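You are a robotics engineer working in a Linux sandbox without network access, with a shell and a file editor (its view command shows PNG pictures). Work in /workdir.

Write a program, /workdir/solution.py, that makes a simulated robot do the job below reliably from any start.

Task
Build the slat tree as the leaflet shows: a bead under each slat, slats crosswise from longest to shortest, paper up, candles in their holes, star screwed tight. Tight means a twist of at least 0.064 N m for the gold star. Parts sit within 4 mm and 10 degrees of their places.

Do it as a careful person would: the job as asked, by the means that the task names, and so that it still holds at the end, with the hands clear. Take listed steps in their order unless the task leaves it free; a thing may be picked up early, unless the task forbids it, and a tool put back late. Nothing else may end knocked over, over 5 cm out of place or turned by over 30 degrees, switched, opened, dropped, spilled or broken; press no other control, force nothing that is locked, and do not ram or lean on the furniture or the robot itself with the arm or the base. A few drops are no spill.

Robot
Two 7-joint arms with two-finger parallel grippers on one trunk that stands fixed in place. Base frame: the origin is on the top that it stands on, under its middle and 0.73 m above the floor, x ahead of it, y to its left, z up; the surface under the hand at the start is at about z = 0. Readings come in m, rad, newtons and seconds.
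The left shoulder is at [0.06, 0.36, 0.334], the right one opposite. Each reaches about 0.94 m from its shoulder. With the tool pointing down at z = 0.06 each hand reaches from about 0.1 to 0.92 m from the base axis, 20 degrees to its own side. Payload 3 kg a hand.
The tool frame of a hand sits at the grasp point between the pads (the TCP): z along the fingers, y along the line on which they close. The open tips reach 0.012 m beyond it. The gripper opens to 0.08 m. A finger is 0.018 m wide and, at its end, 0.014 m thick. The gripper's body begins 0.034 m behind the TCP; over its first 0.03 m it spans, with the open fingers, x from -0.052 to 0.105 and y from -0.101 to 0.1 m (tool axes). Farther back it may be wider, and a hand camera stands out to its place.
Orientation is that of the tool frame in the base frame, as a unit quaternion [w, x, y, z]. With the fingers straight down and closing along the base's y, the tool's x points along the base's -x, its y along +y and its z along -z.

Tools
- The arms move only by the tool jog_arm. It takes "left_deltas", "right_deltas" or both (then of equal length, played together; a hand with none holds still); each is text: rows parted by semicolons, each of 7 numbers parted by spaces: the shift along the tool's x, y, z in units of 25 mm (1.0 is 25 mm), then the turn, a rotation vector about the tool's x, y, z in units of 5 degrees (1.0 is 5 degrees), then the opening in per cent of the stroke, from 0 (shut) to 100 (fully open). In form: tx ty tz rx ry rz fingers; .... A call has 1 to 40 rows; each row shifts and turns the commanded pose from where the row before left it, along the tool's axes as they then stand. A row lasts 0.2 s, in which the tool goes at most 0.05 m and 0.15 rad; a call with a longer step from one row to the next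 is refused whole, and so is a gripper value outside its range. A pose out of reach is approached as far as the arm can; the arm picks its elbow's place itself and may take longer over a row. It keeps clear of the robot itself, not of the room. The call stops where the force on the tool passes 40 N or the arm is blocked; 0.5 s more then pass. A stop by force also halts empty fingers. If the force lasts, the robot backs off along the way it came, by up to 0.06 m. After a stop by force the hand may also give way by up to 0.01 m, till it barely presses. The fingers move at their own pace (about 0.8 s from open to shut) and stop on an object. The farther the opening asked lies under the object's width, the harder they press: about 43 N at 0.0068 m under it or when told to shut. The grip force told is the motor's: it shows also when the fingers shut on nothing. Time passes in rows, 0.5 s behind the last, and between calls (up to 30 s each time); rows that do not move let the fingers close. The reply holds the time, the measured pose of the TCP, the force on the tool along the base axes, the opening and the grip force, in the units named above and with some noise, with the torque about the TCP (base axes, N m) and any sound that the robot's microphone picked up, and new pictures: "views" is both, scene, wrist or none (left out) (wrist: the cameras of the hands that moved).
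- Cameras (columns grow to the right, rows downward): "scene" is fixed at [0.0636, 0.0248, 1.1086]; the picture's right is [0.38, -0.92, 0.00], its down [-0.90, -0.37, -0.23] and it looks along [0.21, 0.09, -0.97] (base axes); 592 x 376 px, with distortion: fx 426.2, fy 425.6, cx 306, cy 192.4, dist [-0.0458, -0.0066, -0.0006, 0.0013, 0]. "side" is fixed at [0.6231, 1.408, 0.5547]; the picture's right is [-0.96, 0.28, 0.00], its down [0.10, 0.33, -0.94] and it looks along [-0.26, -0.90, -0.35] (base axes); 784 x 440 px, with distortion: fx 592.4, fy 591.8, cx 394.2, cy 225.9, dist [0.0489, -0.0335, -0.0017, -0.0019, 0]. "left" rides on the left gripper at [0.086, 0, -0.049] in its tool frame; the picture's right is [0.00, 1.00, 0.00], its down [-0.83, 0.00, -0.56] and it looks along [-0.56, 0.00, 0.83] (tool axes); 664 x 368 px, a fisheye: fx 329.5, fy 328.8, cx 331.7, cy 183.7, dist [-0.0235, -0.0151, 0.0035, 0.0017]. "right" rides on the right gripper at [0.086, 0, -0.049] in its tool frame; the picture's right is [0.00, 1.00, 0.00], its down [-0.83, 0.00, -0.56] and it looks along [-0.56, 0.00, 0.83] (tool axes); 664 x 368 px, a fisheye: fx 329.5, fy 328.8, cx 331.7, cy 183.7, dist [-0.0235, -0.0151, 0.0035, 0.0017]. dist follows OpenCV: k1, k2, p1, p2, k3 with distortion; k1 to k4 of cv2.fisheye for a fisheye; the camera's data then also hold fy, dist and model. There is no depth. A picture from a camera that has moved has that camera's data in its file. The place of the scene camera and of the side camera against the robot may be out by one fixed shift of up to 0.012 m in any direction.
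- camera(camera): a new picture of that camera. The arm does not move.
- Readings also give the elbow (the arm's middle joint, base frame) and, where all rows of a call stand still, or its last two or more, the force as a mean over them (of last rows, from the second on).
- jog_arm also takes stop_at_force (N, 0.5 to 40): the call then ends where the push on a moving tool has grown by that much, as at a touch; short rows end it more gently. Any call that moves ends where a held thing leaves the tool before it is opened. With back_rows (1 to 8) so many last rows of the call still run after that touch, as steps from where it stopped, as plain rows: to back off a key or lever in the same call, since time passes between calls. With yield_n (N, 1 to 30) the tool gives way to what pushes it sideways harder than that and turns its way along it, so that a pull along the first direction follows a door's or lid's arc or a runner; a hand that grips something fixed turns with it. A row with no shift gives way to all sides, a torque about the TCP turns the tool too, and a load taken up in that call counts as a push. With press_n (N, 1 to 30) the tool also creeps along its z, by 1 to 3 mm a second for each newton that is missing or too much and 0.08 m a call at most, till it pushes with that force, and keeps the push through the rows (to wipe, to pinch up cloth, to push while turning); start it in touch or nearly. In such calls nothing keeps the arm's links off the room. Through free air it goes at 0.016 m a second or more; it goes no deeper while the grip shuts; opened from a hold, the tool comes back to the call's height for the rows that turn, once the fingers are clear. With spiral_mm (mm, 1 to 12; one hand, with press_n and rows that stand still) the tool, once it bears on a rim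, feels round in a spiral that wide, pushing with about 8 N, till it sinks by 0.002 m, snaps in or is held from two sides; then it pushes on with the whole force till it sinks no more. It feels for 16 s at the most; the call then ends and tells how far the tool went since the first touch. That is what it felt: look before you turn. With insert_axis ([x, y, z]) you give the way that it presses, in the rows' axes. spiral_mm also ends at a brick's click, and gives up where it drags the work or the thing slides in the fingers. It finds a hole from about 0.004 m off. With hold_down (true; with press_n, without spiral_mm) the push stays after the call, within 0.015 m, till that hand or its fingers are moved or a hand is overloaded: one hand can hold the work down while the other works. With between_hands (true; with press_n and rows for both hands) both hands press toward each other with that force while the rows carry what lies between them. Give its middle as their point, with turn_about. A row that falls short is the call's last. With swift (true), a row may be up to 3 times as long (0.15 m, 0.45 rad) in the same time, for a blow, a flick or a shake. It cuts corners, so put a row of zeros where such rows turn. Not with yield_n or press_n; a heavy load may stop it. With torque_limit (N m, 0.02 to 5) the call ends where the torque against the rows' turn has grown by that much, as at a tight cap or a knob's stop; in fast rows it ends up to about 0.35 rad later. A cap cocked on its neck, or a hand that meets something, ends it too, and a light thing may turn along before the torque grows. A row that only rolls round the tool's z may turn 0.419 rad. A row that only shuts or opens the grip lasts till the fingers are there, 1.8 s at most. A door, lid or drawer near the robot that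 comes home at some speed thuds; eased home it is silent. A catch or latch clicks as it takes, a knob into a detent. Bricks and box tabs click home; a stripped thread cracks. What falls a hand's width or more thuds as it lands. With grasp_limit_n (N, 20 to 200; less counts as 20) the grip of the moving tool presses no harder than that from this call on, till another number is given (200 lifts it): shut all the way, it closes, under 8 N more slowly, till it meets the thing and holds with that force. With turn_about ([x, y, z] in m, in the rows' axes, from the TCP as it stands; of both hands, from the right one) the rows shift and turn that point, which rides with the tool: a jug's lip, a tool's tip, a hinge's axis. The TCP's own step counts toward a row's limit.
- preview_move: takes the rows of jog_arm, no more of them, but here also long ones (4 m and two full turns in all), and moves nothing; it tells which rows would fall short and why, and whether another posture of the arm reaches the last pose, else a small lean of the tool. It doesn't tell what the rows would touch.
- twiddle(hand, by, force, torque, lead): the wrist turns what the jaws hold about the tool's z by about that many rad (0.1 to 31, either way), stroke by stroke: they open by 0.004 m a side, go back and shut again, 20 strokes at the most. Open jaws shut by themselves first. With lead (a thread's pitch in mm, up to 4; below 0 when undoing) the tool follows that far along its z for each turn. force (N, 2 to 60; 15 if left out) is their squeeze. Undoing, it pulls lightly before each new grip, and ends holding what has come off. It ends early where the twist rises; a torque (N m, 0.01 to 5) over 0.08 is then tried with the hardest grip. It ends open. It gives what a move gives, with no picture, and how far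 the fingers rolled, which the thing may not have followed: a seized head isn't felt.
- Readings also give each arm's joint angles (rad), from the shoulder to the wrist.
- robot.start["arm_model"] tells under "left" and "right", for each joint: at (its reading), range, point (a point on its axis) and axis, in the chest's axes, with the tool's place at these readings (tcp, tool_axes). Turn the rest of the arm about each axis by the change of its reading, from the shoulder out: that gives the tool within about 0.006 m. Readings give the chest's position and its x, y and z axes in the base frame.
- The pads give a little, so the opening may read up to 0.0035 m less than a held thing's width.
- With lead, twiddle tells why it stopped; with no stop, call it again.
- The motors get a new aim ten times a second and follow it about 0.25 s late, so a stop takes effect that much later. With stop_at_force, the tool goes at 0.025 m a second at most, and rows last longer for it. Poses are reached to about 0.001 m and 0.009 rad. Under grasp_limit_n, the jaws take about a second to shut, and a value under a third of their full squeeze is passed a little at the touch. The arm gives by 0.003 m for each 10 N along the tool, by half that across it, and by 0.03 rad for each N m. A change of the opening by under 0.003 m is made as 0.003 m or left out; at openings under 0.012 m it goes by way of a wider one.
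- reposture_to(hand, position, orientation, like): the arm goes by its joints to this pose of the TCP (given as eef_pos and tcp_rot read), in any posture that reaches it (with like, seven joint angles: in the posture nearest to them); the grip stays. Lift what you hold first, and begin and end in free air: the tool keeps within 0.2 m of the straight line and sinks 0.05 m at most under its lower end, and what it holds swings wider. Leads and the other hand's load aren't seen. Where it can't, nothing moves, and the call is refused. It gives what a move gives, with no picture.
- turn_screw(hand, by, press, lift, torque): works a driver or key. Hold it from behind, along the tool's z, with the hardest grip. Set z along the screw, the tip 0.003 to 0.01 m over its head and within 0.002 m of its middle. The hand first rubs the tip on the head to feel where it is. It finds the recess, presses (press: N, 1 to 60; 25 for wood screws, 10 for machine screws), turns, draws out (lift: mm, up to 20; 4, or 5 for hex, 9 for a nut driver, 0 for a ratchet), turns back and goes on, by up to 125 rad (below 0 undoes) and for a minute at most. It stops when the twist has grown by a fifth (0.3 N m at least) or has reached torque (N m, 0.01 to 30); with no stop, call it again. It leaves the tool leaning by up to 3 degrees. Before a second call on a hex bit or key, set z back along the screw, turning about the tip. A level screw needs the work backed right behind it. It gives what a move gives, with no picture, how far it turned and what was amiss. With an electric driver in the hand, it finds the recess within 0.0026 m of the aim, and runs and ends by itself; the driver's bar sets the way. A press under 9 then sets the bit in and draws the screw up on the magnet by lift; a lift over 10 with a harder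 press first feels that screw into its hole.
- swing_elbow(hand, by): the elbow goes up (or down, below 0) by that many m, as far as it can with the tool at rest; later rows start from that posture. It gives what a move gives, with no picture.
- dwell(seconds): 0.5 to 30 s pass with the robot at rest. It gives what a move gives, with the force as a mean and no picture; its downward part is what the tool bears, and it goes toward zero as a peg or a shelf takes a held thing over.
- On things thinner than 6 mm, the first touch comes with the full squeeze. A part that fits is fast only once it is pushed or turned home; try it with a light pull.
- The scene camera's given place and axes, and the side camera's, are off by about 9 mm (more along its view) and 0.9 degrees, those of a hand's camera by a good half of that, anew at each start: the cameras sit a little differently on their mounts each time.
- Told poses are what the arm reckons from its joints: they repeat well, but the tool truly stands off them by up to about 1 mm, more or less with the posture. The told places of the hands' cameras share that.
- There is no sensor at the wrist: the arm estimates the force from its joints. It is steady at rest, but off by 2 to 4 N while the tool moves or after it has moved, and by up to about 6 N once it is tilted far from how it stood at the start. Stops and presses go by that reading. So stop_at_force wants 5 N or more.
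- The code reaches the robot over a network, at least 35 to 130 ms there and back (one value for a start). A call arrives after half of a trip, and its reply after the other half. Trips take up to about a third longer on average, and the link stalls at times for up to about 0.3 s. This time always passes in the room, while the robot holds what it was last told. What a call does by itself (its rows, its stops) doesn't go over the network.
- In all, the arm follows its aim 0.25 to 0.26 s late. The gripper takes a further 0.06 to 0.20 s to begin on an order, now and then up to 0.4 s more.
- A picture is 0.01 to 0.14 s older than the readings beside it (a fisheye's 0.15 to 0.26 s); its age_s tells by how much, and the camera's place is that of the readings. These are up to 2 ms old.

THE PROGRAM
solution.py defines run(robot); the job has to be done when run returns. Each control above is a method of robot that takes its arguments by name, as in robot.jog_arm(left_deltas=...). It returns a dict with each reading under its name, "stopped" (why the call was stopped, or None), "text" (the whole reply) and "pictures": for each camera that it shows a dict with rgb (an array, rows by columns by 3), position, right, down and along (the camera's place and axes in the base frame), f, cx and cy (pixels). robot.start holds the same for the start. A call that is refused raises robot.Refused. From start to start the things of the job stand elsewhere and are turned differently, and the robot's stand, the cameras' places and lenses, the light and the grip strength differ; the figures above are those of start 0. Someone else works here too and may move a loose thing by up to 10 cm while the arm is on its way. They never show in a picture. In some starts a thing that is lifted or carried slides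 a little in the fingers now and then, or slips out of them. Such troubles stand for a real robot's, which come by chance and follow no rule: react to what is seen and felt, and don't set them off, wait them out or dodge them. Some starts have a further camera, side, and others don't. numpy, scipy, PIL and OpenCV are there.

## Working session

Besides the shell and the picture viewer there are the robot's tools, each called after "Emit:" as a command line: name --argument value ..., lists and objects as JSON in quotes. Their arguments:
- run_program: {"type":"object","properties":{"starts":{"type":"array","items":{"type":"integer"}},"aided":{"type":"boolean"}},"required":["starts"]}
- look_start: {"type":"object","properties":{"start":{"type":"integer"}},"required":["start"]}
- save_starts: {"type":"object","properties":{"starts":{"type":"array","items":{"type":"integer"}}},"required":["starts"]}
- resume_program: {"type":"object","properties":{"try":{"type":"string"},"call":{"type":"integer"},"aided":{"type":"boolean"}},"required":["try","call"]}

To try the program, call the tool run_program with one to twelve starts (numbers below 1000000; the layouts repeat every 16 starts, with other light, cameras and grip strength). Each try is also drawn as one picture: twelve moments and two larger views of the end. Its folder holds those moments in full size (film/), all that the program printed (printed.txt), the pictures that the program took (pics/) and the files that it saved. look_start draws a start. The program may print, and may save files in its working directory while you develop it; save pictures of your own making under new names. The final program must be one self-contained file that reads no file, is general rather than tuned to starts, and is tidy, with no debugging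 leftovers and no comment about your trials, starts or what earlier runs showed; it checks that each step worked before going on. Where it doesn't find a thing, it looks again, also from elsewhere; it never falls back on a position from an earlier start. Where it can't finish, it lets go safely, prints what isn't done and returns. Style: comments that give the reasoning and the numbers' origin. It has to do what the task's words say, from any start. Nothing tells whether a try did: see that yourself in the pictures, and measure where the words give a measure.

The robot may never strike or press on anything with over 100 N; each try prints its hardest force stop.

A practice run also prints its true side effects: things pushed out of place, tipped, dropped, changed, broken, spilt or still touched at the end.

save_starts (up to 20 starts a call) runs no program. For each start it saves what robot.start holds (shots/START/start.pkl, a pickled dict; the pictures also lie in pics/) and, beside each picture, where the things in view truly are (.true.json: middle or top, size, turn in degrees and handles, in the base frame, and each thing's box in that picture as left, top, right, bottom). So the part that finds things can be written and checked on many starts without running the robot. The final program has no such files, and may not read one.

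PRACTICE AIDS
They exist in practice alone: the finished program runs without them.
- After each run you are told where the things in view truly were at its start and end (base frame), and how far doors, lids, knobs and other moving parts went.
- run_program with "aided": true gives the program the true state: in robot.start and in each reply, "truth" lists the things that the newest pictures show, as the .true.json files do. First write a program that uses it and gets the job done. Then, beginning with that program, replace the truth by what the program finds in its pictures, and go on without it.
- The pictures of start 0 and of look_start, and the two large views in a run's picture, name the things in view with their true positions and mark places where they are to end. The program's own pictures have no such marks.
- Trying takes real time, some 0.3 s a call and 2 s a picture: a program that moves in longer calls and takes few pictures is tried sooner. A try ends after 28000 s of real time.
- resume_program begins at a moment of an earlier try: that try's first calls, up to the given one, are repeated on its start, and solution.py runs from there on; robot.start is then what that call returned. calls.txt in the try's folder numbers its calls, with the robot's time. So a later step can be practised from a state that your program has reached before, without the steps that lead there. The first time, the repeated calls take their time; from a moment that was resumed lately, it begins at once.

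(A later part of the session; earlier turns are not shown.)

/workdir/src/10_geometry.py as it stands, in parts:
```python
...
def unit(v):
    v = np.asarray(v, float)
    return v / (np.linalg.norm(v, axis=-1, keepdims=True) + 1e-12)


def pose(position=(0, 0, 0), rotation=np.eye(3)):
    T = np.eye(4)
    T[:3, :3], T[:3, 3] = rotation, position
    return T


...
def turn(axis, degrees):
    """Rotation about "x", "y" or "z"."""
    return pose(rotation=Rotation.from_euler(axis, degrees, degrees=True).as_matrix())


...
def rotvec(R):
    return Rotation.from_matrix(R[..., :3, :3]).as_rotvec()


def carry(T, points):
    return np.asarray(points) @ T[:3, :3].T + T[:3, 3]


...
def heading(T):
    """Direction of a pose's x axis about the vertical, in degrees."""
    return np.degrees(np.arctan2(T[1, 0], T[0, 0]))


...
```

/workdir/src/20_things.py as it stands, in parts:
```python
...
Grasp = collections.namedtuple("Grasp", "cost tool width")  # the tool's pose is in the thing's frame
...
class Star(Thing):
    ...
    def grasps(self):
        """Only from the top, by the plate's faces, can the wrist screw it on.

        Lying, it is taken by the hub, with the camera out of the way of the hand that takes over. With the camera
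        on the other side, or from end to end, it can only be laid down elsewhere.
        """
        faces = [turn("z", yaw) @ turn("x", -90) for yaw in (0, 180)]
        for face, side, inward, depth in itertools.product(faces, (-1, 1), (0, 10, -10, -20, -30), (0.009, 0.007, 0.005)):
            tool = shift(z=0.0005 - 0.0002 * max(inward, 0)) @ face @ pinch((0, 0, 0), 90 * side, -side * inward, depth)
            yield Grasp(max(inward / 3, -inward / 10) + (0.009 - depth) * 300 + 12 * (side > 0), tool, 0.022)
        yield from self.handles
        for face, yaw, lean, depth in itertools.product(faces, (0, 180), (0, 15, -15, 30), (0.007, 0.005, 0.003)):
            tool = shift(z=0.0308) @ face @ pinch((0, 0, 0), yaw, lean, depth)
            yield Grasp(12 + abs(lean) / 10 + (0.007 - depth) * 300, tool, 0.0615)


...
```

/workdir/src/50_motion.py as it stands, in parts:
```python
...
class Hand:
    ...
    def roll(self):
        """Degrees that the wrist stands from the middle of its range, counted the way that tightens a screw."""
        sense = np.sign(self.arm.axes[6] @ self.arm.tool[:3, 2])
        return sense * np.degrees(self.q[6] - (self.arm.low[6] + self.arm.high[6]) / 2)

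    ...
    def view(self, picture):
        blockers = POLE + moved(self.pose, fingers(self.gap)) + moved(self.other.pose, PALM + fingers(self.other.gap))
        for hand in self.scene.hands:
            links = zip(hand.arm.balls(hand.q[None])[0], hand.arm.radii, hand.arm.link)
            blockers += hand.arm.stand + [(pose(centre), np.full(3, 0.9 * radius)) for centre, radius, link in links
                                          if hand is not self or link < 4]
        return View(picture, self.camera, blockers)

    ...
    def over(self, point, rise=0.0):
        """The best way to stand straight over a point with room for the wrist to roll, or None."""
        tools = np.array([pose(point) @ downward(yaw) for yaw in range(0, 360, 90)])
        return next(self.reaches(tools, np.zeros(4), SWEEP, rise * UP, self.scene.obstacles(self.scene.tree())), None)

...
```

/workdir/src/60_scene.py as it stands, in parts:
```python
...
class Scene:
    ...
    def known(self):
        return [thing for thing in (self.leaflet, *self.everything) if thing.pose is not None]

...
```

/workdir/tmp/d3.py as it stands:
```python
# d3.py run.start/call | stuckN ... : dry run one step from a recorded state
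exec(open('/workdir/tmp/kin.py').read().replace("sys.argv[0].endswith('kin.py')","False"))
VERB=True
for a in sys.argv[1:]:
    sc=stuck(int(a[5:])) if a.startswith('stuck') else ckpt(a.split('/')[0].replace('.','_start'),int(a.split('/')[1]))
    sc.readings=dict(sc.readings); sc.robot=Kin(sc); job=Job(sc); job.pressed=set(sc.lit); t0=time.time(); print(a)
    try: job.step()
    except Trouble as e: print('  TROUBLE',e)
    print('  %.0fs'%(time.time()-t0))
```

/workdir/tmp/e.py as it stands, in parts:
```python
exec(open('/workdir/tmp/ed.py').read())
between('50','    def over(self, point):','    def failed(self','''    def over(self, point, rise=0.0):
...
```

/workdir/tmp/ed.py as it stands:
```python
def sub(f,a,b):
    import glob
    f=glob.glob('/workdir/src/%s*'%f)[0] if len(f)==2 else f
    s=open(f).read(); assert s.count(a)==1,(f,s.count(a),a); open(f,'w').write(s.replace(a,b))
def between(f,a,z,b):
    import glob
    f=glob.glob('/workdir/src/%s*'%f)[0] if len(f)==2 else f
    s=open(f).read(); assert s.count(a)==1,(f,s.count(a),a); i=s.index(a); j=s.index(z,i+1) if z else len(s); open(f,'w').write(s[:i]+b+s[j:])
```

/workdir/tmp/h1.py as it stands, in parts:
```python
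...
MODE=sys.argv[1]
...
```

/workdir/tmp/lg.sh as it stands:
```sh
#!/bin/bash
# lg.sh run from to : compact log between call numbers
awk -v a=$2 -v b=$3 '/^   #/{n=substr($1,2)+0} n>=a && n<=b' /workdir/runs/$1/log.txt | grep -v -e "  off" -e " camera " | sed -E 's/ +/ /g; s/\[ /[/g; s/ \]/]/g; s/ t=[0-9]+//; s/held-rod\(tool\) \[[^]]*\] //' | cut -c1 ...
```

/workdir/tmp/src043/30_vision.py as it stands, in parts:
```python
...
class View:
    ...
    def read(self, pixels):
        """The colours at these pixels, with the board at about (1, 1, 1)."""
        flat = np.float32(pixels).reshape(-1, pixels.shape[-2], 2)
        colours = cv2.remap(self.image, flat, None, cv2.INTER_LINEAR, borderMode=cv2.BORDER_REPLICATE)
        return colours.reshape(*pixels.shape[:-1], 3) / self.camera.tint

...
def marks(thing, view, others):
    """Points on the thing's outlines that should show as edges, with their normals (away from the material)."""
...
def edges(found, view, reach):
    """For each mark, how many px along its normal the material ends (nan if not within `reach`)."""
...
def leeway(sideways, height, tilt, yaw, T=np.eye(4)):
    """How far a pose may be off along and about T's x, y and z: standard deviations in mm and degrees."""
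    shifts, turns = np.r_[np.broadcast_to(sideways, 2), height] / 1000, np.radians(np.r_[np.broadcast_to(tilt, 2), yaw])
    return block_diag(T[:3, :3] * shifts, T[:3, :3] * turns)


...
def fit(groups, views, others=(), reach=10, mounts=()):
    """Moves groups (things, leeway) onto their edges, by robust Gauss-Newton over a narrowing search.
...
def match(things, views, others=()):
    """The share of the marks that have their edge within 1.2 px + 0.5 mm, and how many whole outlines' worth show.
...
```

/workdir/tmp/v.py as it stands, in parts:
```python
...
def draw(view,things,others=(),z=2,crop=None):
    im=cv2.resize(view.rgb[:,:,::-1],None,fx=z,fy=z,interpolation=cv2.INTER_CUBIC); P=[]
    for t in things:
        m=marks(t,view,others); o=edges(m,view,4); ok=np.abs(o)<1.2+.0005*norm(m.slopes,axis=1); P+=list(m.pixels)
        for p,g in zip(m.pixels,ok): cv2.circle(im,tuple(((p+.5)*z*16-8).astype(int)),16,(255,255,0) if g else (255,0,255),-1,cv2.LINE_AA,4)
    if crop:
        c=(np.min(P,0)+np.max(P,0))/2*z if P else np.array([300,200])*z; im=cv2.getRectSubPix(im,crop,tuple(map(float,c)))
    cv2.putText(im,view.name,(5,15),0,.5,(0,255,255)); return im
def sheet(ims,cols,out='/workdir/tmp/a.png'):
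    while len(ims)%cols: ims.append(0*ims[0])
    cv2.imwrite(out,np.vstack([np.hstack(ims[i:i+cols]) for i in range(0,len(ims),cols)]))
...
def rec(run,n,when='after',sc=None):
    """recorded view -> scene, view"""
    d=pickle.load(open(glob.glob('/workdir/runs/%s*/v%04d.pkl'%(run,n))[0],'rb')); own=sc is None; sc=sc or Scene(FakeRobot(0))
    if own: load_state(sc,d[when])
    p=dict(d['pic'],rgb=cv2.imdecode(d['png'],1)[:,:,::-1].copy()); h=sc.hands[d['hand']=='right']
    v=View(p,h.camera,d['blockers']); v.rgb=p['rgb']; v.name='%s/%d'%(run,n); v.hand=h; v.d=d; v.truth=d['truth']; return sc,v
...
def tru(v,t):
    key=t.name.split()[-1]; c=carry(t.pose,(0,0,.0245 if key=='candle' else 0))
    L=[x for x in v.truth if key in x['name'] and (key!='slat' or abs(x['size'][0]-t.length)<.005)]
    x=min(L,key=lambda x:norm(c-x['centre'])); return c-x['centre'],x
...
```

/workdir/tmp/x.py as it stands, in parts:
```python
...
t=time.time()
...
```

```bash
cd /workdir && cat > tmp/e1.py <<'E'
exec(open('/workdir/tmp/ed.py').read())
sub('20',"yield Grasp(max(inward / 3, -inward / 10) + (0.009 - depth) * 300 + 12 * (side > 0), tool, 0.022)","yield Grasp(abs(inward) / 10 + (0.009 - depth) * 300 + 12 * (side > 0 or inward > 0), tool, 0.022)")
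sub('20','''        Lying, it is taken by the hub, with the camera out of the way of the hand that takes over. With the camera
        on the other side, or from end to end, it can only be laid down elsewhere.''','''        Lying, it is taken by the hub, with hand and camera out of the way of the hand that takes over.
        The dearer grips, such as from end to end, only do for laying it down elsewhere.''')
E
python tmp/e1.py; grep -n -e STEP -e TROUB runs/043_start64/log.txt | head -12; tmp/lg.sh 043_start64 78 200 170 | head -120
```

```text
127:STEP 0 0 call 59 t=132 real 401 cpu 58
158:STEP 1 0 call 79 t=165 real 449 cpu 60
224:  TROUBLE the 230 mm slat doesn't go onto the rod
268:STEP 1 0 call 149 t=311 real 748 cpu 109
316:  TROUBLE the 230 mm slat doesn't go onto the rod
361:STEP 1 0 call 211 t=430 real 983 cpu 138
409:  TROUBLE the 230 mm slat doesn't go onto the rod
453:STEP 1 0 call 272 t=550 real 1230 cpu 168
477:  TROUBLE the tree isn't where it was
521:STEP 1 0 call 318 t=668 real 1453 cpu 213
568:  TROUBLE the 230 mm slat doesn't go onto the rod
613:STEP 1 0 call 379 t=790 real 1653 cpu 244
 tree 1 0.85/0.96 [359.4 230.7 8.9] h-0.2 tilt 0.03 
 fit bead True 0.94/0.81 [359. 230.9 52.2] h74.7 ERR [1. 0.9 -0.8] tilt 0/0
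STEP 1 0 call 79 real 449 cpu 60
 way bead 1.1s right cost 12.8 grasp 0.0 lean 0 yaw 16
 way bead 1.4s left cost 13.6 grasp 0.0 lean 0 yaw -158
 way bead 4.8s right cost 14.5 grasp 3.0 lean 11 yaw 3
 way 230 mm slat 19.7s left cost 5.0 grasp 0.0 lean 0 yaw -90
 #80 repo r [399.8 -330. 540.4] F [0.8 1.2 -1.4] Tz 0.00 gap 43.0 
 #81 jog_ l [-240. 740. 419.9] F [1. -0.1 0.2] Tz 0.00 gap 43.0 
 #82 repo l [42.1 702.3 400.8] F [-0.1 -1. 1.5] Tz -0.09 gap 43.0 
 #83 repo l [374.9 492.2 82.2] F [0.4 -1.1 0.7] Tz 0.04 gap 43.0 
 fit 230 mm slat False 0.12/0.64 
 fit 230 mm slat True 0.98/0.74 [400.5 410.7 15.2] h90.6 ERR [0.5 0.7 0.2] tilt 0/0 yaw -0.4
 way 230 mm slat 10.5s left cost 5.2 grasp 0.6 lean 0 yaw -89
 #86 repo l [400.8 387.4 82.9] F [-0.1 -0.8 0.5] Tz -0.01 gap 43.0 
 fit 230 mm slat True 0.94/0.64 [400.4 411.4 15.5] h90.7 ERR [0.4 1.4 0.5] tilt 1/0 yaw -0.3
 #89 jog_ l [400.9 387.7 82.7] F [-0.1 -0.6 1.9] Tz 0.00 gap 43.0 
 #90 jog_ l [400. 388. 22.6] F [0. -1.5 2.2] Tz 0.14 gap 43.0 stop_=10 
 #91 jog_ l [399.7 388.5 22.5] F [0.7 -0.8 1.1] Tz 0.02 gap 29.1 
 #92 jog_ l [400.2 387.9 82.5] F [0.2 -1.2 0.4] Tz -0.17 gap 29.1 
 #93 repo l [359.4 207.5 310.3] F [-0.3 -0.9 0.7] Tz 0.00 gap 29.1 
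 #94 repo l [359.1 208.4 246.4] F [0.6 -0.6 1.3] Tz 0.06 gap 29.1 
 #95 jog_ l [404.5 208.2 246.] F [-0.9 -0.4 0.] Tz -0.04 gap 29.1 
 fit 230 mm slat True 0.95/0.34 [404.5 235.4 241.9] h88.9 ERR [0.5 5.4 2.9] tilt 2/0 yaw -1.1
 tree 1 0.78/0.15 [359.2 231. 8.8] h-0.2 tilt 0.01 grip [27.4 0.3 4.1]
 #98 jog_ l [359. 204. 243.3] F [0.6 -1.1 0.5] Tz -0.11 gap 29.1 
 #99 jog_ l [359.7 204.1 230.4] F [0.1 -2.2 0.] Tz -0.08 gap 29.1 stop_=6 STOP stopped in row 7 (left hand): the force on the tool changed by as much as was asked; the co
 #100 jog_ l [359.2 203.5 243.4] F [0.8 -0.6 0.6] Tz -0.16 gap 29.1 
 #101 jog_ l [404.5 203.8 241.9] F [-1.1 -0.1 1.1] Tz 0.00 gap 29.1 
 fit 230 mm slat True 0.94/0.33 [404.3 231. 237.7] h90.1 ERR [1.3 5. 3.7] tilt 2/2 yaw -0.9
 tree 1 0.71/0.12 [359.5 230.7 8.9] h-0.1 tilt 0.01 grip [27.2 0.8 3.9]
 #104 repo r [418.3 -229.6 466.2] F [-0.4 -0.6 1.7] Tz -0.03 gap 43.0 
 #105 repo r [227.5 71.5 338.3] F [1.4 -0.5 0.9] Tz 0.08 gap 43.0 
 #106 repo r [244.3 130.8 307.1] F [-0.8 -0.6 0.5] Tz -0.08 gap 43.0 
 tree 2 0.85/0.86 [360. 231.5 9.6] h-0.1 tilt 0.01 grip [26.8 0.8 4.2]
 #109 jog_ l [360. 205.4 244.] F [0.3 -1.4 0.6] Tz 0.02 gap 29.1 
 #110 jog_ l [360.1 205.1 222.] F [-0.3 -1.1 0.6] Tz -0.02 gap 29.1 stop_=6 STOP stopped in row 10 (left hand): the force on the tool changed by as much as was asked; the
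 #111 jog_ l [359.1 204.4 244.3] F [-0.1 -1.1 -0.8] Tz -0.22 gap 29.1 
 #112 jog_ l [404.6 205.1 241.6] F [-1. -1. 0.] Tz -0.11 gap 29.1 
 fit 230 mm slat True 0.95/0.34 [404.1 232.2 237.8] h90.3 ERR [0.1 4.2 2.8] tilt 1/3 yaw -0.7
 tree 1 0.83/0.11 [359.1 230.7 8.9] h-0.1 tilt 0.01 grip [26.9 0.4 3.8]
 #115 repo r [244.5 130.7 307.2] F [-0.5 -0.5 -0.2] Tz -0.03 gap 43.0 
 tree 2 0.91/0.85 [359.6 231.5 9.7] h-0.2 tilt 0.01 grip [26.8 0.4 3.8]
 #118 jog_ l [359.9 204.7 244.3] F [1.2 -1.5 -0.7] Tz -0.11 gap 29.1 
 #119 jog_ l [359.7 204.9 221.9] F [0.8 -0.5 3.1] Tz 0.08 gap 29.1 stop_=6 STOP stopped in row 9 (left hand): the force on the tool changed by as much as was asked; the c
 #120 jog_ l [359.1 204.8 244.] F [0.6 -1.3 -0.2] Tz -0.12 gap 29.1 
 TROUBLE the 230 mm slat doesn't go onto the rod
 #121 repo r [238. 90.9 319.] F [0.3 1.2 2.5] Tz -0.10 gap 43.0 
 #122 repo r [400. -330.4 540.5] F [0.3 1. 0.2] Tz -0.02 gap 43.0 
 #123 repo l [349.4 430.7 343.3] F [0.5 -0.8 0.3] Tz -0.24 gap 29.1 
 #126 repo l [313.1 336.6 330.1] F [1.6 0.2 0.5] Tz -0.13 gap 29.1 
 #129 repo l [364.4 417.2 341.8] F [0.4 -1.7 0.8] Tz 0.04 gap 29.1 
 #132 repo l [327.7 438.2 343.7] F [0.4 -0.5 0.9] Tz -0.03 gap 29.1 
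 #135 repo l [-81.6 823.4 419.5] F [1.3 -1.9 0.6] Tz -0.04 gap 29.1 
 #136 repo l [-239.5 740.7 419.7] F [-0.2 -1.1 1.2] Tz 0.09 gap 29.1 
 #137 repo r [350.1 29.1 342.7] F [-0.2 -2.2 0.6] Tz -0.07 gap 43.0 
 #140 repo r [313.3 122.7 329.7] F [1.4 -0.2 -0.2] Tz 0.08 gap 43.0 
 #143 repo r [425.5 123. 361.9] F [-0.3 -0.2 1.] Tz -0.09 gap 43.0 
 #144 repo r [364.8 42.4 341.3] F [0.7 2.1 1.2] Tz -0.15 gap 43.0 
 #147 repo r [327.7 21.7 343.4] F [2.3 0.9 -1.1] Tz -0.20 gap 43.0 
 tree 8 0.90/4.85 [359.3 230.7 9.6] h-0.2 tilt 0.05 grip [26.8 0.3 3.8]
 fit rack True 0.73/5.39 [404.9 -35.1 9.] h90.0 
 fit 200 mm slat True 0.93/3.71 [172.6 491.4 12.] h81.9 ERR [-0.4 0.4 -1.] tilt 17/13 yaw -0.1
 fit 170 mm slat True 0.94/3.22 [439.5 489.9 15.5] h89.9 ERR [0.5 -0.1 0.5] tilt 4/0 yaw -0.1
 fit 140 mm slat True 0.97/2.88 [322.4 551.5 14.3] h83.1 ERR [0.4 0.5 -0.7] tilt 1/0 yaw 0.1
 fit 110 mm slat True 0.92/4.20 [265.2 -198.4 15.8] h127.0 ERR [0.2 0.6 0.8] tilt 1/0 yaw -0.0
 fit 80 mm slat True 0.96/3.84 [530.2 530.5 16.8] h132.2 ERR [0.2 -0.5 1.8] tilt 2/0 yaw 0.2
 fit bead True 0.99/5.86 [317.4 59.9 17.7] h51.0 ERR [0.4 0.9 0.7] tilt 2/0
 fit bead True 0.99/5.26 [480.6 111.8 17.7] h108.2 ERR [0.6 0.8 0.7] tilt 1/0
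 fit bead True 0.99/6.00 [250.2 -68.6 16.8] h-172.7 ERR [0.2 0.4 -0.2] tilt 3/0
 fit bead True 0.93/6.00 [173.3 44.9 12.5] h40.0 ERR [0.3 0.9 0.5] tilt 30/25
 fit bead False 0.82/7.00 
 fit star True 0.97/3.76 [512.5 -122.5 22.2] h-20.4 
 fit candle True 0.76/3.42 [403.7 -97.5 10.1] h89.7 ERR [0.2 -41.6 0.6] tilt 1/0
 fit candle True 0.78/3.90 [403.1 -55.8 9.6] h89.2 ERR [-0. 0.4 0.1] tilt 2/0
 fit candle True 0.82/3.98 [403.7 -13.7 10.2] h91.1 ERR [0.1 0.5 0.7] tilt 1/0
 fit candle True 0.78/4.16 [403.9 28.8 10.4] h87.0 ERR [0.2 0.7 0.9] tilt 1/0
 fit candle True 0.81/3.63 [403.9 70.5 10.9] h88.2 ERR [0.1 0.6 1.4] tilt 1/0
 fit candle True 0.84/3.57 [403.8 -139.6 9.6] h88.6 ERR [0.1 -83.6 0.1] tilt 1/0
 fit bead False 
 fit bead True 0.82/7.00 0.84/7.00 0.68/3.80 0.82/3.62 0.50/2.90 0.69/3.04 0.71/3.34 0.58/4.03..48 [176.2 150. 13.8] h-0.2 ERR [1.2 1. 0.8] tilt 36/29
 surveyed 150s missing [] 1 0
STEP 1 0 call 149 real 748 cpu 109
 #150 repo r [399.2 -330.1 539.9] F [1.1 0.3 -0.5] Tz -0.07 gap 43.0 
 #151 repo l [143. 693.5 400.2] F [-0.5 -0.2 2.7] Tz 0.00 gap 29.1 
 #152 repo l [359.5 204.4 242.9] F [-0.1 0.7 1.1] Tz 0.01 gap 29.1 
 #153 jog_ l [404.8 205.2 241.1] F [-1. -1.5 0.5] Tz -0.03 gap 29.1 
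 fit 230 mm slat True 0.95/0.34 [404.8 232.1 236.9] h89.8 ERR [0.8 4.1 2.9] tilt 1/2 yaw -1.2
 tree 1 0.72/0.11 [359.1 230.5 9.] h-0.1 tilt 0.01 grip [26.8 0.5 3.6]
 #156 repo r [417.6 -229.3 466.6] F [0.2 -0.5 -0.9] Tz -0.05 gap 43.0 
 #157 repo r [226.6 72. 338.3] F [1.2 -0.6 0.4] Tz 0.10 gap 43.0 
 #158 repo r [243.4 130.5 307.] F [0.6 -0.2 0.8] Tz -0.10 gap 43.0 
 tree 2 0.90/0.84 [359.7 231.3 9.6] h-0.1 tilt 0.02 grip [26.1 0.5 4.]
 #161 jog_ l [359.8 203.9 244.5] F [1.1 0.3 0.4] Tz -0.05 gap 29.1 
 #162 jog_ l [359.3 204.7 222.] F [1.2 -0.7 1.5] Tz 0.06 gap 29.1 stop_=6 STOP stopped in row 10 (left hand): the force on the tool changed by as much as was asked; the c
 #163 jog_ l [359.5 205. 243.2] F [0.8 -2.2 -0.7] Tz -0.17 gap 29.1 
 #164 jog_ l [404.9 205.9 241.8] F [-0.8 -1.2 -0.1] Tz -0.04 gap 29.1 
 fit 230 mm slat True 0.97/0.34 [404.4 232.6 237.7] h89.8 ERR [0.4 4.6 2.7] tilt 1/2 yaw -1.2
 tree 1 0.64/0.11 [359.3 230.7 9.] h-0.3 tilt 0.00 grip [26.7 0.4 3.5]
 #167 repo r [244.3 131.6 307.1] F [-0.5 -0.5 0.8] Tz -0.11 gap 43.0 
 tree 2 0.86/0.84 [360. 231.6 9.6] h-0.4 tilt 0.02 grip [26.6 0.3 3.5]
 #170 jog_ l [360. 205.5 243.1] F [1. 0.3 -0.8] Tz -0.08 gap 29.1 
 #171 jog_ l [360. 204.5 221.5] F [1.3 -0.8 1.] Tz -0.10 gap 29.1 stop_=6 STOP stopped in row 9 (left hand): the force on the tool changed by as much as was asked; the co
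 #172 jog_ l [360.3 205.5 243.4] F [-0.4 -2. -0.7] Tz -0.24 gap 29.1 
 #173 jog_ l [405.9 205.4 241.3] F [-0.8 -0.8 -0.4] Tz -0.08 gap 29.1 
 fit 230 mm slat True 0.97/0.34 [405.4 232.3 237.9] h89.8 ERR [0.4 4.3 2.9] tilt 2/3 yaw -1.2
 tree 1 0.72/0.11 [359.3 230.8 9.] h-0.5 tilt 0.01 grip [26.9 0.4 3.]
 #176 repo r [244. 131.2 307.4] F [0. 0.2 0.] Tz -0.13 gap 43.0 
 tree 2 0.88/0.84 [359.8 231.6 9.7] h-0.6 tilt 0.01 grip [26.7 0.3 3.]
 #179 jog_ l [359.7 205.3 242.8] F [0.8 -1.5 -0.3] Tz -0.05 gap 29.1 
 #180 jog_ l [360. 204.7 221.5] F [1. -1. 1.1] Tz 0.09 gap 29.1 stop_=6 STOP stopped in row 9 (left hand): the force on the tool changed by as much as was asked; the comm
 #181 jog_ l [359.6 205.5 243.5] F [0. -1.7 -0.2] Tz -0.20 gap 29.1 
 TROUBLE the 230 mm slat doesn't go onto the rod
 #182 repo r [303.6 69.6 344.8] F [0.8 1.7 -0.6] Tz -0.18 gap 43.0 
 #183 repo r [367.5 -210. 401.2] F [0.4 0.2 -1.2] Tz -0.10 gap 43.0 
 #184 repo r [400.1 -330.8 540.7] F [-0.1 1.4 -0.8] Tz -0.09 gap 43.0 
 #185 repo l [350. 429.9 343.5] F [-0.5 -1.8 0.6] Tz -0.39 gap 29.1 
 #188 repo l [312.7 336.6 330.8] F [-0.5 -1.3 0.9] Tz 0.07 gap 29.1 
 #191 repo l [364.7 417.1 341.7] F [0.3 -1.1 0.7] Tz 0.14 gap 29.1 
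 #194 repo l [327.7 438. 344.1] F [0.9 -1.5 0.6] Tz 0.00 gap 29.1 
```

```bash
cd /workdir && cat tmp/show2.py | head -30; cat > tmp/t5.py <<'E'
exec(open('/workdir/tmp/v.py').read())
sc,v=rec('043_start64',97); h=v.hand; t=h.load; print(np.r_[h.camera.correction[:3,3]*1000,np.degrees(rotvec(h.camera.correction))])
a=draw(v,[t],sc.known(),z=1.5); d,x=tru(v,t); print(d*1000,x); t.pose=pose(-d)@t.pose; b=draw(v,[t],sc.known(),z=1.5); print(match([t],[v],sc.known()))
sheet([a,b],1)
E
python tmp/t5.py
```

```text
# show2.py run/n[:thing-name-part] ... : crops round held thing or named thing
exec(open('/workdir/tmp/v.py').read())
ims=[]
for a in sys.argv[1:]:
    a,_,what=a.partition(':'); run,n=a.split('/'); b='b' in n
    sc,v=rec(run.replace('.','_start'),int(n.strip('b')),'before' if b else 'after')
    if what:
        aim=carry(v.hand.pose,(0,0,.05)); T=[min([t for t in sc.known() if what in t.name],key=lambda t:norm(t.place-aim))]
        if 'F' in n: pass
        ims.append(draw(v,T,sc.known(),z=3,crop=(440,330)))
    else: ims.append(cv2.resize(draw(v,sc.known()[1:],sc.known(),z=1.5),(660,366),interpolation=cv2.INTER_AREA))
sheet(ims,min(len(ims),3 if what else 2))
[ 3.47 -3.42  2.8  -0.17 -0.88  0.05]
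[0.46 5.39 2.86] {'name': 'longest tree slat', 'centre': [0.404, 0.23, 0.239], 'size': [0.23, 0.03, 0.012], 'yaw': -90.0, 'tilt': 0, 'foot_top_z': [0.232, 0.245]}
Match(share=np.float64(0.527479674796748), seen=np.float64(0.3371647509578544), whole=np.True_)
```

View /workdir/tmp/a.png

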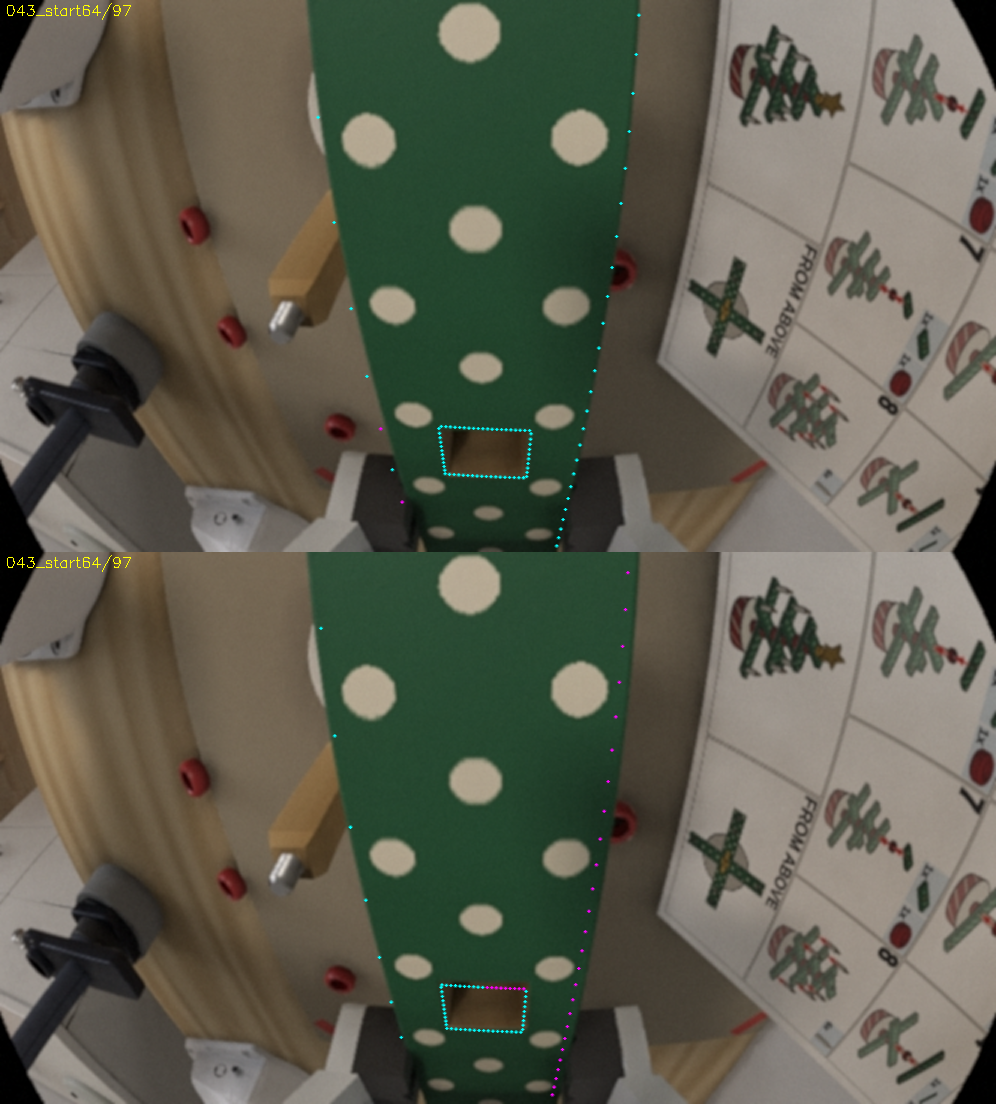

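```bash
cd /workdir && cat tmp/h1.py; cat tmp/h2.py | head -30
```

```text
# offline check of find_held / find_again on recorded views.  h1.py held|again [runs]
exec(open('/workdir/tmp/v.py').read())
import re,multiprocessing as mp
def cases(run):
    L=open(f'/workdir/runs/{run}/log.txt').read().split('\n'); out=[]
    for i,l in enumerate(L):
        m=re.match(r'   #(\d+) camera',l)
        if m and L[i+1].startswith('     fit'):
            name=re.match(r'     fit (.*?) (True|False)',L[i+1]).group(1); out.append((run,int(m.group(1)),name))
    return out
def one(c):
    run,n,name=c
    try: sc,v=rec(run,n,'before')
    except IndexError: return
    h=v.hand; M=[]
    global match
    _m=match
    def match(*a,**k): r=_m(*a,**k); M.append(r); return r
    try:
        if h.load and h.load.name==name and MODE=='held':
            t=h.load; t0=t.pose; ok=sc.find_held(h,[v])
        elif not h.load and MODE=='again' and h.pose[2,3]<.125:
            T=[t for t in sc.spare(sc.everything) if t.name==name]
            if not T: return
            t=min(T,key=lambda t:norm(t.place-h.pose[:3,3])); t0=t.pose
            try: sc.find_again(t,[v]); ok=True
            except Trouble: ok=False; t.pose=t0
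        else: return
    finally: match=_m
    try: e,x=tru(v,t)
    except ValueError: e,x=np.zeros(3),dict(tilt=angle(t.pose[:3,2],UP))
    if name=='candle' and norm(e)>.022: e=0*e+np.nan; x=dict(tilt=angle(t.pose[:3,2],UP))
    return dict(c=c,ok=ok,e=e*1000@turn('z',heading(h.pose))[:3,:3],tilt=angle(t.pose[:3,2],UP),true=x['tilt'],M=M,moved=apart(t0,t.pose))
MODE=sys.argv[1]
runs=sys.argv[2:] or sorted(f.split('/')[-1] for f in glob.glob('/workdir/runs/041_start*'))
C=[c for r in runs for c in cases(r)]
with mp.Pool(2) as p: R=[r for r in p.map(one,C,chunksize=8) if r]
for kind in ('bead','slat','candle','star'):
    Q=[r for r in R if kind in r['c'][2]]
    if not Q: continue
    G=[r for r in Q if r['ok'] and not norm(r['e'])>8]; E=np.array([r['e'] for r in G if np.isfinite(r['e'][0])]); s=np.array([max(m.share for m in r['M']) for r in Q])
    print(kind,len(Q),'ok',len(G),'mean',E.mean(0),'sd',E.std(0),'tilt rms %.1f'%np.sqrt(np.mean([(r['tilt']-r['true'])**2 for r in G])),'share pct',np.percentile(s,[0,2,10,50]),'fits %.1f'%np.mean([len(r['M']) for r in Q]))
    for r in Q:
        if not r['ok'] or norm(r['e'])>(5 if kind=='candle' else 4) or abs(r['tilt']-r['true'])>5: print('    ',r['c'][0].replace('_start','.')+'/%d'%r['c'][1],r['c'][2],r['ok'],r['e'].round(1),'tilt %.0f/%s'%(r['tilt'],r['true']),' '.join('%.2f'%m.share for m in r['M'][:6]))
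# surveys: true shares and false-positive levels
exec(open('/workdir/tmp/v.py').read())
import re,multiprocessing as mp
def surveys(run):
    L=open(f'/workdir/runs/{run}/log.txt').read().split('\n'); out=[]; cam=[]
    for l in L:
        m=re.match(r'   #(\d+) camera',l)
        if m: cam.append(int(m.group(1)))
        if l.startswith('STEP') or 'TROUBLE' in l: cam=[]
        if 'surveyed' in l: out.append((run,cam))
    return out
def load(run,ns):
    sc,v=rec(run,ns[-1],'after'); return sc,[rec(run,n,sc=sc)[1] for n in ns]
def one(c):
    run,ns=c; sc,V=load(run,ns); V=V[-8:] if ns[0]>20 else V[:10]; T={}; F={}
    for t in sc.spare(sc.everything[1:]):
        if not sc.holder(t):
            p=t.pose; fit([([t],UPRIGHT)],V,sc.known()); T.setdefault(t.name.split()[-1],[]).append(match([t],V,sc.known()).share); t.pose=p
    for t in (Bead(),Candle(),Star(),Slat(.08)):
        best=(0,0,0)
        for t.pose in sc.search(t,V):
            fit([([t],LEANING)],V,sc.known()); m=match([t],V,sc.known())
            if m.seen>.5 and m.whole and not sc.overlaps(t) and m.share>best[0]: best=(m.share,m.seen,(t.place*1000).round())
        F[t.name.split()[-1]]=best
    return '%s/%d '%(run[4:],ns[-1])+' '.join('%s %.2f'%(k[:4],min(x)) for k,x in T.items())+' | FP '+' '.join('%s %.2f%s'%(k[:4],x[0],'/%.1f%s'%x[1:] if x[0]>.55 else '') for k,x in F.items())
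if __name__=='__main__':
    runs=sys.argv[1:] or sorted(f.split('/')[-1] for f in glob.glob('/workdir/runs/041_start*'))
    C=[c for r in runs for c in surveys(r)[:2] if c[1]]
    with mp.Pool(2) as p: print('\n'.join(p.map(one,C,chunksize=1)))
```

```bash
cd /workdir && export OMP_NUM_THREADS=1; R=$(cd runs; ls -d 043_start*); timeout 280 python tmp/h1.py held $R > tmp/held_before.txt; cat > tmp/e1.py <<'E'
exec(open('/workdir/tmp/ed.py').read())
between('30','''        spans = norm(np.cross(unit(loop + sides / 2 - eye)''','''        hole = outline.kind == "hole"''','''        rays, distances = unit(loop - eye), norm(loop - eye, axis=1)
        arcs = 2 * np.arcsin(norm(rays - np.roll(rays, -1, axis=0), axis=1) / 2) + 1e-9
        counts = np.cumsum(np.r_[0, np.minimum(arcs * view.focal[0] / 3, np.maximum(arcs * view.focal[0] / 12, 20))])
        index, shares = np.divmod(np.interp(np.arange(0.5, counts[-1] * facing), counts, np.arange(len(counts))), 1)
        index = index.astype(int)
        before, after = distances[index] * np.sin(shares * arcs[index]), np.roll(distances, -1)[index] * np.sin((1 - shares) * arcs[index])
        shares = before / (before + after)  # even steps in the picture, by the law of sines
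''')
E
python tmp/e1.py; timeout 280 python tmp/h1.py held $R > tmp/held_after.txt; grep -v "^     .*candle" tmp/held_before.txt | cut -c1-150 | head -50; echo; grep -v "^     .*candle" tmp/held_after.txt | cut -c1-150| head -40
```

```text
bead 69 ok 69 mean [ 0.06 -0.04  0.78] sd [1.47 0.93 0.89] tilt rms 1.5 share pct [0.69 0.72 0.89 0.95] fits 1.9
     043.63/227 bead True [-1.9 -2.3 -0.2] tilt 5/0 0.74 0.73 0.75 0.67 0.74 0.74
     043.66/239 bead True [-4.5 -0.1 -2. ] tilt 1/3 0.66 0.68 0.69 0.56 0.68 0.66
     043.66/245 bead True [-4.4 -0.6 -1.8] tilt 1/3 0.68 0.65 0.69 0.55 0.52 0.68
slat 82 ok 81 mean [ 0.76 -0.31  1.07] sd [2.04 0.74 1.06] tilt rms 1.5 share pct [0.43 0.8  0.85 0.94] fits 2.4
     043.64/97 230 mm slat True [ 5.4 -0.5  2.9] tilt 2/0 0.95
     043.64/103 230 mm slat True [ 4.9 -1.4  3.7] tilt 2/2 0.94
     043.64/114 230 mm slat True [ 4.2 -0.2  2.8] tilt 1/3 0.95
     043.64/155 230 mm slat True [ 4.1 -0.9  2.9] tilt 1/2 0.95
     043.64/166 230 mm slat True [ 4.6 -0.5  2.7] tilt 1/2 0.97
     043.64/175 230 mm slat True [ 4.3 -0.5  2.9] tilt 2/3 0.97
     043.64/217 230 mm slat True [ 4.9 -0.6  3.6] tilt 1/3 0.95
     043.64/228 230 mm slat True [ 4.7 -1.3  3.4] tilt 2/3 0.94
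     043.64/237 230 mm slat True [ 4.8 -1.2  3.3] tilt 1/5 0.92
     043.64/278 230 mm slat True [ 5.6 -1.5  3.1] tilt 1/4 0.94
     043.64/289 230 mm slat True [ 4.7 -1.2  2.8] tilt 0/5 0.94
     043.64/324 230 mm slat True [ 4.6 -0.8  2.7] tilt 1/5 0.97
     043.64/334 230 mm slat True [ 4.4 -1.2  2.7] tilt 1/6 0.95
     043.64/343 230 mm slat True [ 4.  -0.8  2.5] tilt 1/5 0.94
     043.64/385 230 mm slat True [ 5.  -1.6  2.8] tilt 1/5 0.96
     043.66/94 230 mm slat False [54.6  1.3 -0.2] tilt 0/0 0.41 0.30 0.41 0.17 0.41 0.41
candle 69 ok 69 mean [-1.48 -0.15 -0.35] sd [2.27 0.81 0.49] tilt rms 2.4 share pct [0.71 0.73 0.8  0.87] fits 1.5
star 9 ok 9 mean [0. 0. 0.] sd [0. 0. 0.] tilt rms 0.0 share pct [0.86 0.86 0.88 0.93] fits 1.0

bead 69 ok 69 mean [ 0.13 -0.03  0.84] sd [1.44 0.93 0.88] tilt rms 1.4 share pct [0.68 0.71 0.88 0.95] fits 2.0
     043.66/239 bead True [-4.4 -0.1 -1.9] tilt 1/3 0.68 0.68 0.66 0.56 0.67 0.68
     043.66/245 bead True [-4.3 -0.6 -1.7] tilt 1/3 0.63 0.65 0.67 0.57 0.53 0.63
slat 82 ok 81 mean [ 0.53 -0.34  0.91] sd [1.68 0.76 0.84] tilt rms 1.2 share pct [0.39 0.76 0.83 0.94] fits 2.9
     043.64/103 230 mm slat True [ 3.4 -1.8  2.6] tilt 1/2 0.97
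     043.64/217 230 mm slat True [ 3.7 -0.9  2.8] tilt 3/3 0.97
     043.64/228 230 mm slat True [ 4.  -1.4  2.8] tilt 3/3 0.95
     043.64/237 230 mm slat True [ 4.  -1.3  2.8] tilt 2/5 0.95
     043.64/278 230 mm slat True [ 4.7 -1.6  2.6] tilt 3/4 0.95
     043.64/289 230 mm slat True [ 4.1 -1.3  2.4] tilt 2/5 0.96
     043.64/324 230 mm slat True [ 4.5 -0.8  2.6] tilt 1/5 0.94
     043.64/334 230 mm slat True [ 4.3 -1.2  2.6] tilt 1/6 0.93
     043.64/343 230 mm slat True [ 3.4 -0.9  2.2] tilt 2/5 0.95
     043.64/385 230 mm slat True [ 4.2 -1.7  2.4] tilt 2/5 0.94
     043.66/94 230 mm slat False [54.6  1.3 -0.2] tilt 0/0 0.38 0.28 0.38 0.11 0.19 0.38
candle 69 ok 69 mean [-1.53 -0.14 -0.35] sd [2.27 0.81 0.49] tilt rms 2.4 share pct [0.67 0.73 0.79 0.87] fits 1.5
star 9 ok 9 mean [0. 0. 0.] sd [0. 0. 0.] tilt rms 0.0 share pct [0.86 0.87 0.88 0.95] fits 1.0
```

```bash
cd /workdir && cat >> tmp/h1.py <<'E'
if MODE=='held':
  for run in runs:
    print(run,*['%s%.1f/%.1f'%(r['c'][2][:3],r['e'][0],r['e'][2]) for r in R if r['c'][0]==run and r['ok'] and r['c'][2][:3] not in('can','sta')][-12:])
E
export OMP_NUM_THREADS=1; R=$(cd runs; ls -d 043_start*); timeout 280 python tmp/h1.py held $R | tail -12; grep cams runs/043_start64/log.txt
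```

```text
043_start60 bea1.6/1.6 2300.1/0.3 bea-0.2/1.4 200-0.3/0.1 bea2.7/1.5 1700.1/0.1 bea0.8/1.0 140-0.8/0.5 bea-0.3/0.0 110-1.4/0.6 bea0.1/0.9 80 -0.5/0.6
043_start61 bea2.5/1.7 230-0.2/-0.1 bea-1.9/-0.2 200-0.2/1.0 bea0.2/0.4 170-0.3/0.7 bea1.4/1.1 140-0.0/1.6 bea2.6/1.9 1101.3/1.3 bea-1.3/-0.0 80 -0.5/0.1
043_start62 bea1.6/0.9 2300.3/0.3 bea-0.0/1.7 200-0.8/2.3 bea1.6/0.7 1700.1/0.5 bea-1.1/-0.1 1400.8/0.9 bea-1.3/-0.2 1100.8/1.3 bea0.7/1.8 80 -1.9/-0.5
043_start63 2300.8/1.5 bea0.9/1.1 200-1.7/0.6 bea0.8/1.5 170-0.5/-0.0 bea1.6/1.7 1400.9/0.7 bea0.1/1.5 bea2.1/1.4 1100.8/0.1 bea1.6/2.0 80 -1.6/0.5
043_start64 2303.4/2.2 2304.2/2.4 bea-1.0/-0.1 200-1.1/0.1 bea0.6/1.8 170-0.8/0.5 bea-0.4/0.3 1400.1/0.3 bea-0.5/1.2 1100.4/0.2 bea-0.2/1.9 80 -0.4/1.1
043_start65 bea0.5/0.9 230-0.7/0.3 bea0.1/0.9 200-0.0/1.0 bea0.8/1.3 1701.1/0.6 bea0.3/1.2 1400.6/0.7 bea-2.1/-0.4 110-0.7/0.9 bea2.2/0.4 80 -0.4/0.7
043_start66 230-1.3/0.3 bea1.4/1.5 2000.2/1.5 bea-0.5/1.3 170-0.6/0.9 bea-4.4/-1.9 bea-4.3/-1.7 140-1.4/0.2 bea-0.6/0.6 1100.4/0.4 bea0.1/1.0 80 1.0/0.7
043_start70 bea2.3/1.6
043_start72 bea1.5/1.6 2300.9/0.0 bea1.1/1.3 200-0.4/-0.0 bea1.0/1.6 170-0.1/0.1 bea0.5/2.1 140-0.9/0.8 bea0.6/1.5 1102.2/1.7 bea1.3/1.5 80 -0.3/-0.3
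043_start73 2300.6/0.2 bea-1.0/-1.1 200-0.9/0.2 bea0.7/-0.3 1700.1/0.9 bea-1.1/0.9 1400.7/0.2 bea-0.8/-0.2 110-0.0/0.8 1100.4/0.3 bea-0.8/0.4 80 0.3/0.5
043_start75 bea-0.1/1.2 230-0.6/2.4 bea0.8/1.1 200-0.3/1.4 bea-0.2/1.7 1700.9/0.7 bea-0.7/-0.7 140-0.7/0.3 bea1.2/1.6 1101.6/0.9 bea-2.7/-0.2 80 0.5/0.3
043_start83 bea-0.3/0.7 230-2.1/0.8 bea-1.9/0.6 200-0.7/0.4 bea-0.6/1.3 170-1.5/0.6 bea-1.3/-0.3 140-0.5/0.9 bea-0.2/1.4 110-0.9/0.5 bea0.2/1.1 80 -0.6/0.7
     cams [ 3.7 -4.1  3.8 -2.4 -9.1  0.4] [ 1.3 -5.6 -5.1  0.5 -3.3  4.5] [359.2 230.4   8.8]
     cams [ 3.5 -3.4  2.8 -1.7 -8.8  0.5] [ 1.3 -5.6 -5.1  0.5 -3.3  4.5] [359.2 230.4   8.8]
     cams [ 3.5 -3.4  2.8 -1.7 -8.8  0.5] [ 1.3 -5.6 -5.1  0.5 -3.3  4.5] [359.2 230.4   8.8]
     cams [ 3.5 -3.4  2.8 -1.7 -8.8  0.5] [ 0.8 -5.9 -6.4 -0.1 -2.8  5.1] [359.5 230.9   8.8]
```

```bash
cd /workdir && cat > tmp/t5.py <<'E'
exec(open('/workdir/tmp/v.py').read())
np.set_printoptions(precision=1)
ims=[]
for run,n in (('043_start64',97),('043_start64',103)):
    sc,v=rec(run,n); h=v.hand; t=h.load; d,x=tru(v,t); print(x, h.pose[:3,3]*1000, v.pose[:3,3]*1000)
    for mode in (0,1):
        t.pose=pose(x['centre'])@turn('z',heading(t.pose))
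        for _ in range(3): fit([([t],leeway(3,(.1,3)[mode],(.1,3)[mode],2))],[v],sc.known())
        m=marks(t,v,sc.known()); o=edges(m,v,8); P=carry(inv(t.pose),m.points)*1000
        print('err',tru(v,t)[0]*1000,'tilt',np.degrees(rotvec(inv(turn('z',heading(t.pose)))@t.pose)))
        for nm,s in (('L',(m.kinds!='hole')&(P[:,1]>0)),('R',(m.kinds!='hole')&(P[:,1]<0))): print(nm,o[s][np.argsort(P[s,0])])
        hh=m.kinds=='hole'; print('hole',[np.nanmedian(o[hh&s]).round(1) for s in (P[:,0]>6.3,P[:,0]<-6.3,P[:,1]>6.3,P[:,1]<-6.3)])
        if n==97: ims.append(draw(v,[t],sc.known(),z=3)[500:1104,550:1400])
sheet(ims,2)
E
python tmp/t5.py
```

```text
{'name': 'longest tree slat', 'centre': [0.404, 0.23, 0.239], 'size': [0.23, 0.03, 0.012], 'yaw': -90.0, 'tilt': 0, 'foot_top_z': [0.232, 0.245]} [404.2 208.  246.2] [407.5 296.3 289.5]
err [0.2 1.2 0. ] tilt [-0.  0.  0.]
L [-1.  -1.1  0.1  0.7  0.9  0.8 -0.  -0.1 -0.1  0.  -0.   0.  -0.  -0.1 -0.  -0.2 -0.1  0.2 -0.  -0.1 -0.4 -0.1 -0.3 -0.2 -0.2 -0.2 -0.3  0.  -0.  -0.  -0.1]
R [1.6 4.1 4.7 5.3 5.7 6.  6.6 6.9 7.3 7.9 6.2 nan nan nan nan nan nan nan nan nan nan nan nan nan nan nan nan]
hole [np.float64(-0.2), np.float64(-0.5), np.float64(-2.1), np.float64(-0.2)]
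err [0.8 4.  2. ] tilt [-7.1 -0.5 -0. ]
L [-1.4 -0.1  0.4  0.2 -0.5 -0.6 -0.5 -0.5 -0.5 -0.4 -0.4 -0.5 -0.4 -0.5 -0.3 -0.3 -0.2 -0.3 -0.5 -0.3 -0.3 -0.4 -0.4 -0.3 -0.3 -0.1 -0.1 -0.  -0.1]
R [-0.7 -0.2 -0.2 -0.1 -0.1 -0.3 -0.2 -0.3 -0.4 -0.3 -0.3 -0.4  0.6  0.2 -0.2 -0.2 -0.2 -0.2 -0.3 -0.1 -0.1 -0.2 -0.3 -0.3 -0.3 -0.3 -0.2 -0.3]
hole [np.float64(0.0), np.float64(-0.1), np.float64(-0.3), np.float64(-0.4)]
{'name': 'longest tree slat', 'centre': [0.403, 0.226, 0.234], 'size': [0.23, 0.03, 0.012], 'yaw': -89.0, 'tilt': 2, 'foot_top_z': [0.227, 0.242]} [404.2 203.8 242. ] [407.4 292.4 284.6]
err [ 0.6 -0.5  0. ] tilt [ 0.  0. -0.]
L [-1.1  0.5  0.3 -0.4 -0.4 -0.4 -0.4 -0.4 -0.4 -0.3 -0.4 -0.4 -0.4 -0.4  0.2  0.5 -0.4 -0.5 -0.5 -0.4 -0.4 -0.3 -0.2 -0.4 -0.3 -0.4 -0.4 -0.4]
R [4.3 3.8 5.4 6.6 7.  7.6 7.9 8.2 7.6 8.1 nan 8.1 8.1 nan nan nan nan nan nan nan nan nan nan nan nan nan nan nan nan nan]
hole [np.float64(-0.5), np.float64(-0.9), np.float64(-0.5), np.float64(-3.1)]
err [1.6 3.6 2.8] tilt [-5.5 -0.  -0. ]
L [-1.3 -0.6 -0.1 -0.   0.5  0.3 -0.4 -0.5 -0.5 -0.4 -0.4 -0.4 -0.3 -0.4 -0.4 -0.4 -0.3  0.2  0.5 -0.3 -0.5 -0.3 -0.2 -0.3 -0.2 -0.1 -0.2 -0.1 -0.2 -0.2 -0.2]
R [-0.6 -0.2 -0.2 -0.1 -0.1 -0.2 -0.3 -0.2 -0.3 -0.2 -0.2 -0.4  0.4 -0.3 -0.1 -0.3 -0.2 -0.2 -0.2 -0.2 -0.1 -0.2 -0.3 -0.2 -0.2 -0.2 -0.2 -0.2]
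hole [np.float64(0.4), np.float64(-0.2), np.float64(-0.5), np.float64(-0.4)]
```

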